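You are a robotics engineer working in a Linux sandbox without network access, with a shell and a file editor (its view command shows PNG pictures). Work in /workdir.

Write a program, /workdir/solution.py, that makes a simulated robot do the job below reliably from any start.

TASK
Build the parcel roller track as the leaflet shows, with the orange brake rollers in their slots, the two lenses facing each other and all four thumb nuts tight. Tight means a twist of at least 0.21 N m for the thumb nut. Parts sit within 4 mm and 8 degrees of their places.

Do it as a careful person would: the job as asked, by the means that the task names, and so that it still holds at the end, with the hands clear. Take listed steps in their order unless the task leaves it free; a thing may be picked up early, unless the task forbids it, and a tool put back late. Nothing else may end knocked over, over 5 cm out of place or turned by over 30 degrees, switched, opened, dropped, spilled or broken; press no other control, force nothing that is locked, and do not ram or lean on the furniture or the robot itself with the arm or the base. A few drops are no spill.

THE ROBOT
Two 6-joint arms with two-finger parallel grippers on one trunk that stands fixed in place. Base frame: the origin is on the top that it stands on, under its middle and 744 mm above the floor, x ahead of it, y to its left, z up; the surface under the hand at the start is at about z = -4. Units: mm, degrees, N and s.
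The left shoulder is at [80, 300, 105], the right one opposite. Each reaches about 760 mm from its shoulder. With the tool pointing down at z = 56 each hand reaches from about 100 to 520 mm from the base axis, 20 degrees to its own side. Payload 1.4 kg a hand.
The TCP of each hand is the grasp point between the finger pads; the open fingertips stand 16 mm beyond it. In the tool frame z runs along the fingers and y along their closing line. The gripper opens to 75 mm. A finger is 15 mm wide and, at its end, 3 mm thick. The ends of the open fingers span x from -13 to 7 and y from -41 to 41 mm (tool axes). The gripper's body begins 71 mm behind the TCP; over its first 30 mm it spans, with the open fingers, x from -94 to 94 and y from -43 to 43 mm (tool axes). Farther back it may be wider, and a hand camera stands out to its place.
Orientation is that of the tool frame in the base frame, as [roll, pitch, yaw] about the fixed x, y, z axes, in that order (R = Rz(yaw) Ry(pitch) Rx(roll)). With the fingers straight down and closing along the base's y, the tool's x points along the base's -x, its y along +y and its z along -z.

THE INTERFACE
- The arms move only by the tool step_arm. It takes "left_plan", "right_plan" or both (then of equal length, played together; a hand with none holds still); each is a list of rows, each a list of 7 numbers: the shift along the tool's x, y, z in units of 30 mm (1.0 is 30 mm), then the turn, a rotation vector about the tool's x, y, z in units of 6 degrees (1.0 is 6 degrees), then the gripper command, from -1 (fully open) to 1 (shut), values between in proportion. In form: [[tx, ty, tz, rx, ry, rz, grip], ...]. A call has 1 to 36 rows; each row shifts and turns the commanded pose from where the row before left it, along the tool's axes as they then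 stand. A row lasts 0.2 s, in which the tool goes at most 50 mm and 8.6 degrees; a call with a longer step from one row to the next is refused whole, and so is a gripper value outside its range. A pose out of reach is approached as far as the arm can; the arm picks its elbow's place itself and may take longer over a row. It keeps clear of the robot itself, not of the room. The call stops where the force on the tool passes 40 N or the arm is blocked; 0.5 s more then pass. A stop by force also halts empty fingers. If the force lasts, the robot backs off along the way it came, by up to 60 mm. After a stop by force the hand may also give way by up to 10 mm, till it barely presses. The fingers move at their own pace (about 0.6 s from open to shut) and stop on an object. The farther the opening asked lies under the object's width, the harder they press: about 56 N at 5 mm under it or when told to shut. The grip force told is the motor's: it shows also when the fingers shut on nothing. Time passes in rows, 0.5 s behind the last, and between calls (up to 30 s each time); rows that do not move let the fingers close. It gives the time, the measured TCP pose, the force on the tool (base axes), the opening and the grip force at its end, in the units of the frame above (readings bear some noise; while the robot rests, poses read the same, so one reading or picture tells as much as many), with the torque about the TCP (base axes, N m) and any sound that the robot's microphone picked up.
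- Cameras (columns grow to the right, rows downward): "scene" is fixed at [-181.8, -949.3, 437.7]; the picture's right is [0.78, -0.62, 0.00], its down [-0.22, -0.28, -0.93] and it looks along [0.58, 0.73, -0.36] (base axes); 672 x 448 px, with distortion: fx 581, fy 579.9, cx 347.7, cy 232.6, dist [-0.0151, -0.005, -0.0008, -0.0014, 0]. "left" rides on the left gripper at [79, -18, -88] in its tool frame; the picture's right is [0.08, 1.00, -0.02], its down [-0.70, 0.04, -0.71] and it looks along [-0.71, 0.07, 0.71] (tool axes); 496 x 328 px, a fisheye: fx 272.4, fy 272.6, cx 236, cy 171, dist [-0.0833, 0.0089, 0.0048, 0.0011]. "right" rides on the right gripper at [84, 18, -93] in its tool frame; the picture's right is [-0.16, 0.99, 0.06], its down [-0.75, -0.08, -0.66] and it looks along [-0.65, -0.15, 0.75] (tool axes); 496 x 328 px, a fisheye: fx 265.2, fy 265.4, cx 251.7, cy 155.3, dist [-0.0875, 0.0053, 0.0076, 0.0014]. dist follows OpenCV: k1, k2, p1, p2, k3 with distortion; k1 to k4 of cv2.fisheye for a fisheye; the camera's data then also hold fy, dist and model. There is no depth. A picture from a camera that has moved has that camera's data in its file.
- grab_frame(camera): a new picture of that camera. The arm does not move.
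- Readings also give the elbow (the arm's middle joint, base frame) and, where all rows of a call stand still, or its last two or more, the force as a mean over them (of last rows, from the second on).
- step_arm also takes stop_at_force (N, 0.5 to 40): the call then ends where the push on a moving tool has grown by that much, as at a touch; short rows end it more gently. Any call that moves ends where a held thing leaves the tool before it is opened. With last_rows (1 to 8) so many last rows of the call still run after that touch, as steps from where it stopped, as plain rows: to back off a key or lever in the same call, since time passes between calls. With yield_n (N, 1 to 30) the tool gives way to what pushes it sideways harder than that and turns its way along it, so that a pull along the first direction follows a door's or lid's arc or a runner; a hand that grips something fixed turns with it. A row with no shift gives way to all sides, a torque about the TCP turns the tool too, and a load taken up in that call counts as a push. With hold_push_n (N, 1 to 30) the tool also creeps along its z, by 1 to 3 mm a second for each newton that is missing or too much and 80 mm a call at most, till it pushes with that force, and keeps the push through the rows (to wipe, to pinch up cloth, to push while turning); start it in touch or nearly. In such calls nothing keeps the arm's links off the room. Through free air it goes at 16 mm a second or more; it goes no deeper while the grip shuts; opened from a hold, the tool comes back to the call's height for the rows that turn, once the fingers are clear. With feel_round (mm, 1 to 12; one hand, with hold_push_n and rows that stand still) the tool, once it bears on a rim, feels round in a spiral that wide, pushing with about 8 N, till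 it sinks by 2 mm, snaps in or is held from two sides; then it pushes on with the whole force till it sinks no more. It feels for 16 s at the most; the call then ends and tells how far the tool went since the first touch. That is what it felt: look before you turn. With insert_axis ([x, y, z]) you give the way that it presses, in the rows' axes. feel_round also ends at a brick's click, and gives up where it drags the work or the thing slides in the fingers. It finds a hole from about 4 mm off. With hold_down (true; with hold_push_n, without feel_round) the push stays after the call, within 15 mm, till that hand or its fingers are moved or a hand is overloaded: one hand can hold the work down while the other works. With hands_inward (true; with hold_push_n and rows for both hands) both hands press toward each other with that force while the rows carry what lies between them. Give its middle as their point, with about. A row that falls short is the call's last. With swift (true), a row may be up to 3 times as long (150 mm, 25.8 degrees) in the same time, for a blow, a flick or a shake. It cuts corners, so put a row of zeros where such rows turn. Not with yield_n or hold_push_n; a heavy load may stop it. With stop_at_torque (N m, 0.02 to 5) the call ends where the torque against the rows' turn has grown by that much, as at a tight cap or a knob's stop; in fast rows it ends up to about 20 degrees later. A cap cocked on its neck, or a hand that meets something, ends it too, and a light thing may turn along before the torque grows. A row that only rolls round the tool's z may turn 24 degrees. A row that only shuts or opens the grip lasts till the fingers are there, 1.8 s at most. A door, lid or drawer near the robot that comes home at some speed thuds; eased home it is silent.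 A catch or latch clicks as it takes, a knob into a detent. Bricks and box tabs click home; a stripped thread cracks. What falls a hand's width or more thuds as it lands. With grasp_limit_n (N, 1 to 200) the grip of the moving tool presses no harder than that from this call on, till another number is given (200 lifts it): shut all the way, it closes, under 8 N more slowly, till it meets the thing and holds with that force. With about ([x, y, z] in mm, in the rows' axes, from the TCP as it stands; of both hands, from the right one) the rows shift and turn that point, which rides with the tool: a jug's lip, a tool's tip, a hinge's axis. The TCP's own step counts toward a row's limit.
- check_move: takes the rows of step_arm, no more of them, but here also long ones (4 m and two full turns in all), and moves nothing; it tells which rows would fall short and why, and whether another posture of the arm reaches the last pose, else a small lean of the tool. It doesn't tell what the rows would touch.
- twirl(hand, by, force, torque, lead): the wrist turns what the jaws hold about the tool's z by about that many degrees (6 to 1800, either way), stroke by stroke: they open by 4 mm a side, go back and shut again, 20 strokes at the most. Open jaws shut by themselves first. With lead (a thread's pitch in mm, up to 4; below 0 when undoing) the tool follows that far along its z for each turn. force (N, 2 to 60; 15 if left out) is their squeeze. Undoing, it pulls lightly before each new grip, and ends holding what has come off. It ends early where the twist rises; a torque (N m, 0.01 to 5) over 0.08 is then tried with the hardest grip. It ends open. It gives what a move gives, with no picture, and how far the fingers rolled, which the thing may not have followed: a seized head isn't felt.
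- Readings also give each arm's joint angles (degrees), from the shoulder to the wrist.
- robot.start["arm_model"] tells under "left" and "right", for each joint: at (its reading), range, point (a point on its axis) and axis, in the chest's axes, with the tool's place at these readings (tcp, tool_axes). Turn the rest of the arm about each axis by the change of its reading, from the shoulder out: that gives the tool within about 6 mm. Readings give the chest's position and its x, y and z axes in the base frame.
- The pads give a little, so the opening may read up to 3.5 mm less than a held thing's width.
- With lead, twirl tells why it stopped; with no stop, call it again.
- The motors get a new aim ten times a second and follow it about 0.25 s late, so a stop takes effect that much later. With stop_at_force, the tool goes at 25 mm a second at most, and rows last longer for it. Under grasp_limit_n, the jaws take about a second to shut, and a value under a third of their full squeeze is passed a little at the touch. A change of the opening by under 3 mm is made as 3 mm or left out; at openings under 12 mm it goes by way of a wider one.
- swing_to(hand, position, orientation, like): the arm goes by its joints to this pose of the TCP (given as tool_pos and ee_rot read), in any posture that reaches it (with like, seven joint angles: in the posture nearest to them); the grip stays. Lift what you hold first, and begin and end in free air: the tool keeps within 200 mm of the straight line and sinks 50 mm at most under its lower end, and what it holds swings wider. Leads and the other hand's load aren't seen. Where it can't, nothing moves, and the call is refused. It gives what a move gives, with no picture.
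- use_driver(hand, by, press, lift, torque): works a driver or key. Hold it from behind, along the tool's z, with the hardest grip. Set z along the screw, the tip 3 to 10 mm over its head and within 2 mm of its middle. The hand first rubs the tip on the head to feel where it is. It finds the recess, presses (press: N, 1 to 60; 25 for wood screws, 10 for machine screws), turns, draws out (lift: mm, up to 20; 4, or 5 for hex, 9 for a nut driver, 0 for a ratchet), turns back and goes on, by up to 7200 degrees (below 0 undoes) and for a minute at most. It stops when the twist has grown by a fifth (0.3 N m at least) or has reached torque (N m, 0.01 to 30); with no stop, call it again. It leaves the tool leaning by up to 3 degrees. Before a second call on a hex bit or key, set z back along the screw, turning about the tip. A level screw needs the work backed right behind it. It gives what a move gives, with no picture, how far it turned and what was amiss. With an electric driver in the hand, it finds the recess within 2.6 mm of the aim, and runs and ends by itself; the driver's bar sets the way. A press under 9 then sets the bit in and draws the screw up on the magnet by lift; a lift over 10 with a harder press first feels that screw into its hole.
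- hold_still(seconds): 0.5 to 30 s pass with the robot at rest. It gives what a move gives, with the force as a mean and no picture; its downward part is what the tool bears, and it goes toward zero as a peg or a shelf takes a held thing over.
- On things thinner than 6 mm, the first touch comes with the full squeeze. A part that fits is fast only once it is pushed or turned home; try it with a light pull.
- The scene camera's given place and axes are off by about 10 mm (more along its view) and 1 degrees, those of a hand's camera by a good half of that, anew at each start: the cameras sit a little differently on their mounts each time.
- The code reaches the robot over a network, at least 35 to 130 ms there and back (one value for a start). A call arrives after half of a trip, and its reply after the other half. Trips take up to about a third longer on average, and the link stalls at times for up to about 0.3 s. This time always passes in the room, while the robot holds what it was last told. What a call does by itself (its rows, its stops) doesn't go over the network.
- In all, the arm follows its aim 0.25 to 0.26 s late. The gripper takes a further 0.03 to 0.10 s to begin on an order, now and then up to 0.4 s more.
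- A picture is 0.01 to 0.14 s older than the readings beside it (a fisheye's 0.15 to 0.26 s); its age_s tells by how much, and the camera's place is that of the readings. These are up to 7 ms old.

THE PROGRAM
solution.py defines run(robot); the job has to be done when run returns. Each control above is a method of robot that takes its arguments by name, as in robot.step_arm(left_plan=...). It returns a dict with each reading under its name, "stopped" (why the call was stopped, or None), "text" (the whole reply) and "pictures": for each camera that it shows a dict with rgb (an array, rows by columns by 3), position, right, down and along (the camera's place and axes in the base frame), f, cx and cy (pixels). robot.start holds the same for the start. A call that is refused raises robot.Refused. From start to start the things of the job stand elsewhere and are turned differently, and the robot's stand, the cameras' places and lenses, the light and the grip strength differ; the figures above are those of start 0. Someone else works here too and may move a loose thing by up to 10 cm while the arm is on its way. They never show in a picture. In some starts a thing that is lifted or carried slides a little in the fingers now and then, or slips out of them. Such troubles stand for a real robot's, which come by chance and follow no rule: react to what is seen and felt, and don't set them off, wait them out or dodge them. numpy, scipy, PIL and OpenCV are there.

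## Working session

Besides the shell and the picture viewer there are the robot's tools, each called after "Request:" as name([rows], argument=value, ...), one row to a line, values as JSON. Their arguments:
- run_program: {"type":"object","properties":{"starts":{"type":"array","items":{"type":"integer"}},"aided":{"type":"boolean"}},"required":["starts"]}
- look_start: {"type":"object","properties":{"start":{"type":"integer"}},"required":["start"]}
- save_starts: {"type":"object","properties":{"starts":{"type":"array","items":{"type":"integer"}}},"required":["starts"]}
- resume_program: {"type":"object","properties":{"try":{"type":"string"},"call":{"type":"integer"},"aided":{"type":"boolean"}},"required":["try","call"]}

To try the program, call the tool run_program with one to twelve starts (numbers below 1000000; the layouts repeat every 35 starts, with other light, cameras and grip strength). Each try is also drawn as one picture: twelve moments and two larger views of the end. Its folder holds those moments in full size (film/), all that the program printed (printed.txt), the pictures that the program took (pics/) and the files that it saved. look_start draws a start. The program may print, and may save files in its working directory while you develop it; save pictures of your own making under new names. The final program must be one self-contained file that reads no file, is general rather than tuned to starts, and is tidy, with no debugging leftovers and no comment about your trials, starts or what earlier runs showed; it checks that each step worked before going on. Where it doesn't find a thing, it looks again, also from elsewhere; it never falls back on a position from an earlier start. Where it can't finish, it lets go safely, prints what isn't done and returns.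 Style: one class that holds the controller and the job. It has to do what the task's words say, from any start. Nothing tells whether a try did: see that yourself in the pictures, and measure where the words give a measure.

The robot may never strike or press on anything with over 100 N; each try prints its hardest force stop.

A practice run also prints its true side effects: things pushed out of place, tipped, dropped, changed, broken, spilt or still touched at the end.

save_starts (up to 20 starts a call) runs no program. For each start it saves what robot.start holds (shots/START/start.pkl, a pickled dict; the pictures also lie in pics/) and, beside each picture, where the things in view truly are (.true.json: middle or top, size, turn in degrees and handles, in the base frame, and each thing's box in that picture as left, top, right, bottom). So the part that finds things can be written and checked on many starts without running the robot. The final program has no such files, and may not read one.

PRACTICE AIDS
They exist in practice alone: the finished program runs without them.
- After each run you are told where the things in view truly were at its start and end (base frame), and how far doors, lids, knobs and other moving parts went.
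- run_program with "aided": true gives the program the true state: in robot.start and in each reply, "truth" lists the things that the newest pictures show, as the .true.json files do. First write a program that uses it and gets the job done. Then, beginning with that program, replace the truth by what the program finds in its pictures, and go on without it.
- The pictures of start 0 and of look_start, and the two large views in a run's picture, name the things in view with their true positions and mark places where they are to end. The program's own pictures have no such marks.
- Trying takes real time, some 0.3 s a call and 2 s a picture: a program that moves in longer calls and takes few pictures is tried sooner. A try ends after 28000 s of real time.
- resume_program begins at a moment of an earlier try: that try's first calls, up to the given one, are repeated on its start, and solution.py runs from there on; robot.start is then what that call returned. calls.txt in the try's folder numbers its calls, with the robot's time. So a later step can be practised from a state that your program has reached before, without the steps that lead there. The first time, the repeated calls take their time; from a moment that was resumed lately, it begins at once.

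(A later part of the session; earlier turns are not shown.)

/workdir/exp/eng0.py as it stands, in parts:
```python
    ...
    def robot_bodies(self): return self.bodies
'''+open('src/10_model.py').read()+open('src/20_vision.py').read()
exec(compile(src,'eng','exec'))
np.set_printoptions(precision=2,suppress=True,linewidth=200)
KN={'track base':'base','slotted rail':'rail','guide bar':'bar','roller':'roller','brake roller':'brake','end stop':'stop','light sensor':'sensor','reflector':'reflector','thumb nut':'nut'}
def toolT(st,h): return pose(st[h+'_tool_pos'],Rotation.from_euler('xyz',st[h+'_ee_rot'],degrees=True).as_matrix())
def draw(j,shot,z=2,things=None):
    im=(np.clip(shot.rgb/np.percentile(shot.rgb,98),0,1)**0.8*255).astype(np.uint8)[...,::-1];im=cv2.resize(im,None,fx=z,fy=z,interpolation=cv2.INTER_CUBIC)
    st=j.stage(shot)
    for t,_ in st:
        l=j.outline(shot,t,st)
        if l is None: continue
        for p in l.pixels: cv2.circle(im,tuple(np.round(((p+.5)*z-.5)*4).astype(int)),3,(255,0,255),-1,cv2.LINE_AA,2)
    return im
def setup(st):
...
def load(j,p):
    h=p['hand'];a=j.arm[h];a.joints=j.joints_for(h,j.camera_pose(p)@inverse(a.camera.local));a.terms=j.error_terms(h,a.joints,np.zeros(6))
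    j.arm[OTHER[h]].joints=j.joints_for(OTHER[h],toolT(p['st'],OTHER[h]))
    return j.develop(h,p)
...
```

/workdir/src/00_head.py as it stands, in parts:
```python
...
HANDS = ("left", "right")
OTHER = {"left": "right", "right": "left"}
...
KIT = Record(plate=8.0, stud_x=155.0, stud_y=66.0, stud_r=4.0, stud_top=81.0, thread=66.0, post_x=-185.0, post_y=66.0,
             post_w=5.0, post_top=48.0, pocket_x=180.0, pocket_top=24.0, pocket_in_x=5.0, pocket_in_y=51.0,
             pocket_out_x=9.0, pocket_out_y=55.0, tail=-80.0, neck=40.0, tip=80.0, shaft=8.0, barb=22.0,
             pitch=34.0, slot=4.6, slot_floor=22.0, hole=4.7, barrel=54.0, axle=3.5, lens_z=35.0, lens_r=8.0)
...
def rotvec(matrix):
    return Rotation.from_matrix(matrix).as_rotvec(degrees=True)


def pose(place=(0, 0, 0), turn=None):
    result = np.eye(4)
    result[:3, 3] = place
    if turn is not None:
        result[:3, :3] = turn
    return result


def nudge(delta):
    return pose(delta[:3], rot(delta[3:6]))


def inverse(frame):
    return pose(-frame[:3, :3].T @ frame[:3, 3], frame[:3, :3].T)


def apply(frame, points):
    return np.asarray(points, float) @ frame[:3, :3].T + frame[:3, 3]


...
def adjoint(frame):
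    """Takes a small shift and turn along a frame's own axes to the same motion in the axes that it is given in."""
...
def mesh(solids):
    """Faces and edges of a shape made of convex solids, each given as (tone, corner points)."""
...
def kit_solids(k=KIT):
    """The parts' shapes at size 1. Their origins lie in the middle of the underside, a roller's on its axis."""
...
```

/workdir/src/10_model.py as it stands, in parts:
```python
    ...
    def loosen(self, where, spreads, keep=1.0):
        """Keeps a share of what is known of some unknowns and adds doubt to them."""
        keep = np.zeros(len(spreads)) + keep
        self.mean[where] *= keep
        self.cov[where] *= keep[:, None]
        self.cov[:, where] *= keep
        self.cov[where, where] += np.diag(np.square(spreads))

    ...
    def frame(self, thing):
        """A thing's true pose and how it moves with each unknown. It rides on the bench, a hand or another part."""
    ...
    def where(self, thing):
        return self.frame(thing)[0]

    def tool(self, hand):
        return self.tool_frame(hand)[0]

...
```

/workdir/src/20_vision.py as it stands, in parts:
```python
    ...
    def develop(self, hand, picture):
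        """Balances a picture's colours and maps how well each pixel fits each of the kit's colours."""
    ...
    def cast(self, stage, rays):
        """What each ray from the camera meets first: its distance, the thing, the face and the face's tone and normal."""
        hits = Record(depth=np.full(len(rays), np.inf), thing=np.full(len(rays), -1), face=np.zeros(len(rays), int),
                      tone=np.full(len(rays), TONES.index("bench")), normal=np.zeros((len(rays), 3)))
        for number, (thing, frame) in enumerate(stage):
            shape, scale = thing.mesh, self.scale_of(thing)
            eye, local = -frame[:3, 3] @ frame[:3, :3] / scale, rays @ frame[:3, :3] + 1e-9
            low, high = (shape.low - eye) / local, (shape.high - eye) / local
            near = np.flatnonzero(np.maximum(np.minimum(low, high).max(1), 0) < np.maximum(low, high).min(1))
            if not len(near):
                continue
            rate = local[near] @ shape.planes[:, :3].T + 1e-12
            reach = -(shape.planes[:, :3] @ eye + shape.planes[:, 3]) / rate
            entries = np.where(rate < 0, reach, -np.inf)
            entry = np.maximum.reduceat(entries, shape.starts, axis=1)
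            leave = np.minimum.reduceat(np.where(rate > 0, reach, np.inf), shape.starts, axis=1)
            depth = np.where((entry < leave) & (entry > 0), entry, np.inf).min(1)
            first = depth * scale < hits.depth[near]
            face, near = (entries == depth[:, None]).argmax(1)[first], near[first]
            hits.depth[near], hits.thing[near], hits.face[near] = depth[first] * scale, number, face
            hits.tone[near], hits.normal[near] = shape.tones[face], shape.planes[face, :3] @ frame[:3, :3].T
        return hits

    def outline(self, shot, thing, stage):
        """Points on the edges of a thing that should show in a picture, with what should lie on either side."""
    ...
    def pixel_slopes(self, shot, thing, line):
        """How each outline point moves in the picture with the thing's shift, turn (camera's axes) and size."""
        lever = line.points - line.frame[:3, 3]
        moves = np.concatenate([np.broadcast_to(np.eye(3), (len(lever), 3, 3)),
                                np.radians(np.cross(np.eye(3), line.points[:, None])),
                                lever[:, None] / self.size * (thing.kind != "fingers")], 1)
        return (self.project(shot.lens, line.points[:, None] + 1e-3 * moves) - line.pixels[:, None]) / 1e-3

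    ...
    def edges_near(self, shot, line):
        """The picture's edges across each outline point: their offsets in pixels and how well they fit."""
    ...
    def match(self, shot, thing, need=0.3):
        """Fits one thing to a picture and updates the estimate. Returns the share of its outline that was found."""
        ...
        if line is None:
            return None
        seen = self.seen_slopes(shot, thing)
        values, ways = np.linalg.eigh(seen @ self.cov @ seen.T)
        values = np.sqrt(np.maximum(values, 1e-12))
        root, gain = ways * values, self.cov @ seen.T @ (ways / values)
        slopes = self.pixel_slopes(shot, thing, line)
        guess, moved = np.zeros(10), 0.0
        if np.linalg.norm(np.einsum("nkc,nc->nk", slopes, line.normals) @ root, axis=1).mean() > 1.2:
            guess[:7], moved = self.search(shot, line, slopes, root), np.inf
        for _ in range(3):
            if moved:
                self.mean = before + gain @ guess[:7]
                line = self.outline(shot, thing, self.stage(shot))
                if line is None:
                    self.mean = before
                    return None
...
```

View /workdir/tmp/a.png

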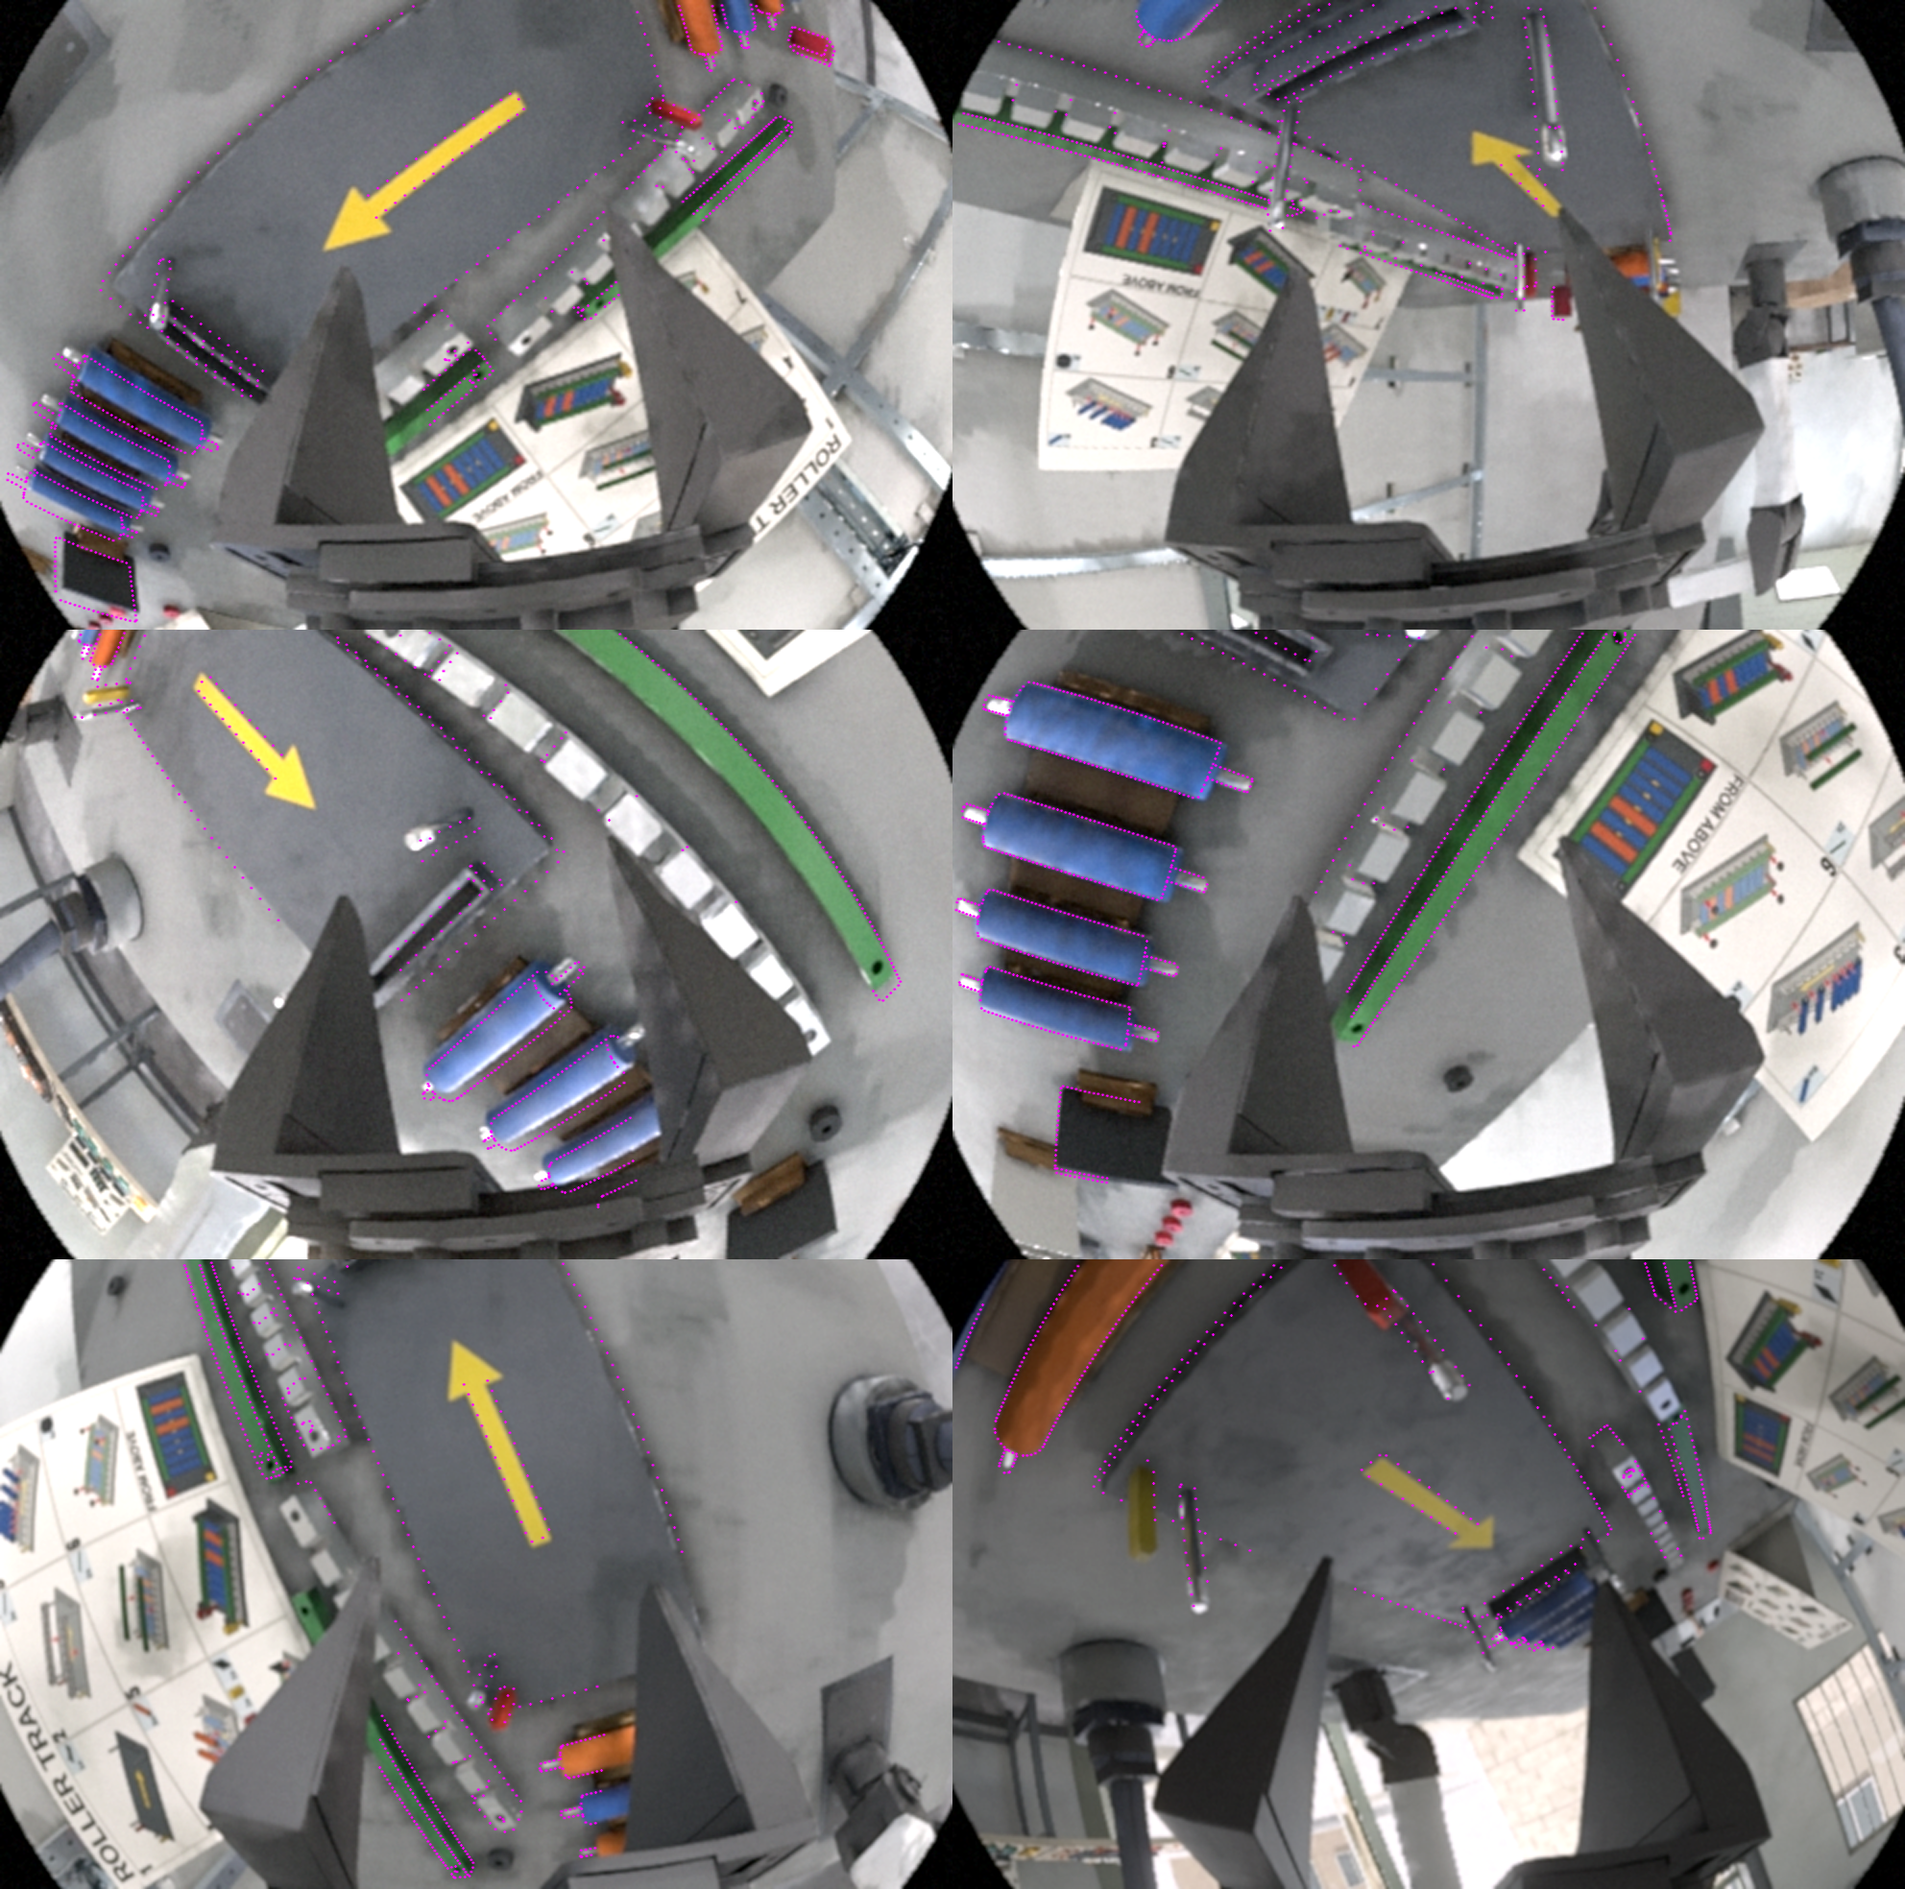

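```bash
cd /workdir; python3 - <<'E'
s=open('src/20_vision.py').read()
s=s.replace('''            depth = np.where((entry < leave) & (entry > 0), entry, np.inf).min(1)
            first = depth * scale < hits.depth[near]
            face, near = (entries == depth[:, None]).argmax(1)[first], near[first]
''','''            entry = np.where((entry < leave) & (entry > 0), entry, np.inf)
            depth, solid = entry.min(1), entry.argmin(1)
            first = depth * scale < hits.depth[near]
            face, near = np.where(shape.owners == solid[:, None], entries, -np.inf).argmax(1)[first], near[first]
''')
open('src/20_vision.py','w').write(s)
E
cat > exp/ba.py <<'E'
from eng0 import *
import eng0,copy
names=list(vars(KIT));G=len(names)
data={}
for st in (11,12,19,28):
    j,d=setup(st);S=[]
    for i,p in enumerate(d['pics']):
        shot=load(j,p);a=j.arm[p['hand']];j.loosen(a.slack,[.8]*6,0)
        for t in sorted(j.parts,key=lambda t:['bar','brake','roller','base','sensor','reflector','rail','stop'].index(t.kind)): j.match(shot,t)
        S.append(Record(p=p,C=j.where(a.camera),tool=j.tool(p['hand']),K=inverse(j.tool(p['hand']))@j.where(a.camera),ot=j.tool(OTHER[p['hand']])))
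    data[st]=Record(j=j,S=S,P=[j.where(t) for t in j.parts],P0=[pose([0,0,j.bench])@t.local for t in j.parts],size0=j.size,lens={h:np.zeros(3) for h in HANDS})
for it,width in enumerate((2.5,2.5,2,1.5,1.2,1,1,.8,.8,.7,.7)):
    sol=kit_solids();meshes={k:mesh(v) for k,v in sol.items()};dV={k:[] for k in sol}
    for n in names:
        k2=copy.copy(KIT);setattr(k2,n,getattr(KIT,n)+.01)
        for k,v in kit_solids(k2).items(): dV[k].append((np.vstack([p for _,p in v])-meshes[k].corners)/.01)
    dV={k:np.array(v) for k,v in dV.items()}
    HG=np.eye(G)/9;gG=np.zeros(G);back=[];sh={};rms=[]
    for st,D in data.items():
        j=D.j;NP=len(j.parts);N=G+1+6+6*NP+6*len(D.S);H=np.zeros((N,N));g=np.zeros(N);ims=[]
        for t in j.parts:t.mesh=meshes[t.kind]
        H[G,G]+=1/.0007**2;g[G]+=(D.size0-j.size)/.0007**2
        H[G+1:G+7,G+1:G+7]+=np.eye(6)
        for k,t in enumerate(j.parts):
            i=G+7+6*k+np.arange(6);w=1/np.array([.3,.3,.5 if t.local[2,3] else .001,.001,.001,.3])**2;E=inverse(D.P[k])@D.P0[k]
            H[i,i]+=w;g[i]+=w*np.r_[E[:3,3],rotvec(E[:3,:3])]
        for si,S in enumerate(D.S):
            h=S.p['hand'];shot=j.develop(h,S.p);shot.lens.centre+=D.lens[h][:2];shot.lens.focal*=1+D.lens[h][2]/250
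            j.where=lambda t:S.C;B=inverse(S.C);stage=[(t,B@P) for t,P in zip(j.parts,D.P)]+[(j.bodies[0],inverse(S.K)),(j.bodies[1],B@S.ot)]
            ci=G+7+6*NP+6*si+np.arange(6);H[ci,ci]+=1/np.array([5,5,5,2,2,2])**2;S.n=0;S.m=0
            for k,t in enumerate(j.parts):
                l=j.outline(shot,t,stage)
                if l is None:continue
                found,fits=j.edges_near(shot,l);v=fits*np.exp(-.5*(found/width)**2);sup=v.sum(1);r=(v*found).sum(1)/(sup+1e-9);w=sup**2/(sup**2+.1)/.6**2*(np.linalg.norm(l.points,axis=1)<420)
                sh.setdefault(t.kind,[]).append(np.minimum(sup*1.5,1).mean());S.n+=len(sup);S.m+=np.minimum(sup*1.5,1).sum();rms.append(((w*r*r).sum(),w.sum()))
                J=np.einsum('nkc,nc->nk',j.pixel_slopes(shot,t,l),l.normals)
                a,b=(apply(l.frame,t.mesh.corners[l.edges[:,m]]*j.size) for m in(0,1));u=(np.linalg.norm(l.points-a,axis=1)/np.linalg.norm(b-a,axis=1))[None,:,None]
                dX=(dV[t.kind][:,l.edges[:,0]]*(1-u)+dV[t.kind][:,l.edges[:,1]]*u)@l.frame[:3,:3].T*j.size
                A=np.c_[np.einsum('gnc,nc->ng',dX,J[:,:3]),J[:,6],l.normals,((l.pixels-shot.lens.centre)*l.normals).sum(1)/250,J[:,:6]@adjoint(l.frame),-J[:,:6]]
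                i=np.r_[np.arange(G+1),G+1+3*HANDS.index(h)+np.arange(3),G+7+6*k+np.arange(6),ci]
                H[np.ix_(i,i)]+=A.T@(A*w[:,None]);g[i]+=A.T@(w*r)
            S.H=H[np.ix_(ci,ci)].copy()
            if it==10 and si in(0,6,13,25,41,49): j.stage=lambda s:stage;ims.append(draw(j,shot))
        if ims:cv2.imwrite(f'tmp/a{st}.png',np.vstack([np.hstack(ims[i:i+2]) for i in(0,2,4)]))
        X=np.linalg.solve(H[G:,G:],np.c_[H[G:,:G],g[G:]]);HG+=H[:G,:G]-H[:G,G:]@X[:,:G];gG+=g[:G]-H[:G,G:]@X[:,G];back.append(X)
    dg=np.linalg.solve(HG,gG)
    for n,v in zip(names,dg):setattr(KIT,n,getattr(KIT,n)+v)
    for D,X in zip(data.values(),back):
        x=X[:,G]-X[:,:G]@dg;D.j.mean[0]+=x[0];D.lens['left']+=x[1:4];D.lens['right']+=x[4:7];x=x[7:].reshape(-1,6)
        D.P=[P@nudge(v) for P,v in zip(D.P,x)]
        for S,v in zip(D.S,x[len(D.P):]):S.C=S.C@nudge(v)
    rms=np.sum(rms,0);print(it,np.sqrt(rms[0]/rms[1]).round(3),{k:round(float(np.mean(v)),2) for k,v in sh.items()},flush=True)
    if it in(5,10):print({n:round(float(v),2) for n,v in vars(KIT).items()})
for st,D in data.items():
    print(st,D.j.size,D.lens,[round((P[2,3]-D.P[0][2,3]),1) for P in D.P],np.array([S.m/max(S.n,1) for S in D.S]).min())
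    pickle.dump(dict(S=[dict(C=S.C,H=S.H,share=S.m/max(S.n,1)) for S in D.S],P=D.P,size=D.j.size),open(f'tmp/ba{st}.pkl','wb'))
E
time python3 exp/ba.py
```

```text
0 1.062 {'base': 0.66, 'rail': 0.84, 'bar': 0.68, 'roller': 0.79, 'brake': 0.6, 'stop': 0.87, 'reflector': 0.79, 'sensor': 0.75}
1 0.924 {'base': 0.71, 'rail': 0.86, 'bar': 0.68, 'roller': 0.82, 'brake': 0.63, 'stop': 0.88, 'reflector': 0.8, 'sensor': 0.76}
2 0.753 {'base': 0.68, 'rail': 0.84, 'bar': 0.67, 'roller': 0.81, 'brake': 0.61, 'stop': 0.85, 'reflector': 0.79, 'sensor': 0.75}
3 0.62 {'base': 0.62, 'rail': 0.79, 'bar': 0.65, 'roller': 0.77, 'brake': 0.59, 'stop': 0.81, 'reflector': 0.78, 'sensor': 0.73}
4 0.54 {'base': 0.58, 'rail': 0.76, 'bar': 0.63, 'roller': 0.74, 'brake': 0.57, 'stop': 0.79, 'reflector': 0.76, 'sensor': 0.7}
5 0.487 {'base': 0.54, 'rail': 0.73, 'bar': 0.62, 'roller': 0.71, 'brake': 0.55, 'stop': 0.75, 'reflector': 0.75, 'sensor': 0.69}
{'plate': 13.75, 'stud_x': 155.47, 'stud_y': 68.54, 'stud_r': 3.31, 'stud_top': 82.92, 'thread': 67.94, 'post_x': -184.22, 'post_y': 68.82, 'post_w': 4.97, 'post_top': 63.34, 'pocket_x': 182.07, 'pocket_top': 26.47, 'pocket_in_x': 5.24, 'pocket_in_y': 51.71, 'pocket_out_x': 8.75, 'pocket_out_y': 53.94, 'tail': -79.8, 'neck': 39.47, 'tip': 80.79, 'shaft': 7.4, 'barb': 21.71, 'pitch': 35.74, 'slot': 4.8, 'slot_floor': 20.41, 'hole': 4.17, 'barrel': 57.31, 'axle': 2.89, 'lens_z': 36.88, 'lens_r': 8.44}
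6 0.476 {'base': 0.55, 'rail': 0.73, 'bar': 0.62, 'roller': 0.71, 'brake': 0.55, 'stop': 0.76, 'reflector': 0.76, 'sensor': 0.7}
7 0.424 {'base': 0.5, 'rail': 0.7, 'bar': 0.6, 'roller': 0.66, 'brake': 0.53, 'stop': 0.72, 'reflector': 0.74, 'sensor': 0.67}
8 0.415 {'base': 0.51, 'rail': 0.7, 'bar': 0.61, 'roller': 0.66, 'brake': 0.53, 'stop': 0.73, 'reflector': 0.74, 'sensor': 0.68}
9 0.386 {'base': 0.48, 'rail': 0.68, 'bar': 0.6, 'roller': 0.64, 'brake': 0.51, 'stop': 0.7, 'reflector': 0.72, 'sensor': 0.67}
10 0.38 {'base': 0.49, 'rail': 0.68, 'bar': 0.6, 'roller': 0.64, 'brake': 0.52, 'stop': 0.71, 'reflector': 0.72, 'sensor': 0.67}
{'plate': 13.27, 'stud_x': 156.06, 'stud_y': 69.03, 'stud_r': 3.72, 'stud_top': 81.76, 'thread': 67.49, 'post_x': -185.13, 'post_y': 69.06, 'post_w': 4.99, 'post_top': 62.74, 'pocket_x': 183.11, 'pocket_top': 25.65, 'pocket_in_x': 4.83, 'pocket_in_y': 51.56, 'pocket_out_x': 9.01, 'pocket_out_y': 53.71, 'tail': -80.34, 'neck': 39.41, 'tip': 80.84, 'shaft': 7.42, 'barb': 21.77, 'pitch': 35.97, 'slot': 5.43, 'slot_floor': 20.27, 'hole': 4.26, 'barrel': 57.37, 'axle': 3.13, 'lens_z': 36.81, 'lens_r': 8.42}
11 1.000665372077243 {'left': array([1.39, 1.16, 0.13]), 'right': array([ 1.98,  0.67, -0.22])} [np.float64(0.0), np.float64(0.0), np.float64(0.0), np.float64(0.0), np.float64(-0.0), np.float64(20.3), np.float64(20.0), np.float64(20.7), np.float64(20.7), np.float64(20.4), np.float64(20.5), np.float64(20.4), np.float64(20.5), np.float64(5.6), np.float64(0.0), np.float64(0.0)] 0.20330896610837465
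12 1.013273677284858 {'left': array([1.26, 1.09, 0.05]), 'right': array([ 1.65,  0.54, -0.68])} [np.float64(0.0), np.float64(0.0), np.float64(-0.0), np.float64(0.0), np.float64(-0.0), np.float64(20.7), np.float64(21.2), np.float64(21.1), np.float64(20.9), np.float64(20.7), np.float64(21.0), np.float64(21.1), np.float64(21.0), np.float64(7.0), np.float64(0.0), np.float64(0.0)] 0.19274946045241836
19 0.9894037828892986 {'left': array([ 1.5 ,  0.63, -0.23]), 'right': array([1.52, 1.79, 0.14])} [np.float64(0.0), np.float64(0.0), np.float64(-0.0), np.float64(0.0), np.float64(0.0), np.float64(19.3), np.float64(20.0), np.float64(20.3), np.float64(20.9), np.float64(20.1), np.float64(20.6), np.float64(20.1), np.float64(20.6), np.float64(5.4), np.float64(0.0), np.float64(0.0)] 0.1985463253061972
28 0.9950647182811122 {'left': array([0.79, 0.51, 0.27]), 'right': array([1.42, 0.93, 0.01])} [np.float64(0.0), np.float64(0.0), np.float64(-0.0), np.float64(0.0), np.float64(0.0), np.float64(20.2), np.float64(19.7), np.float64(20.7), np.float64(20.3), np.float64(20.5), np.float64(20.3), np.float64(20.3), np.float64(20.2), np.float64(5.4), np.float64(0.0), np.float64(0.0)] 0.44445905113879564
real	5m1.420s
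user	7m46.019s
sys	0m3.603s
```

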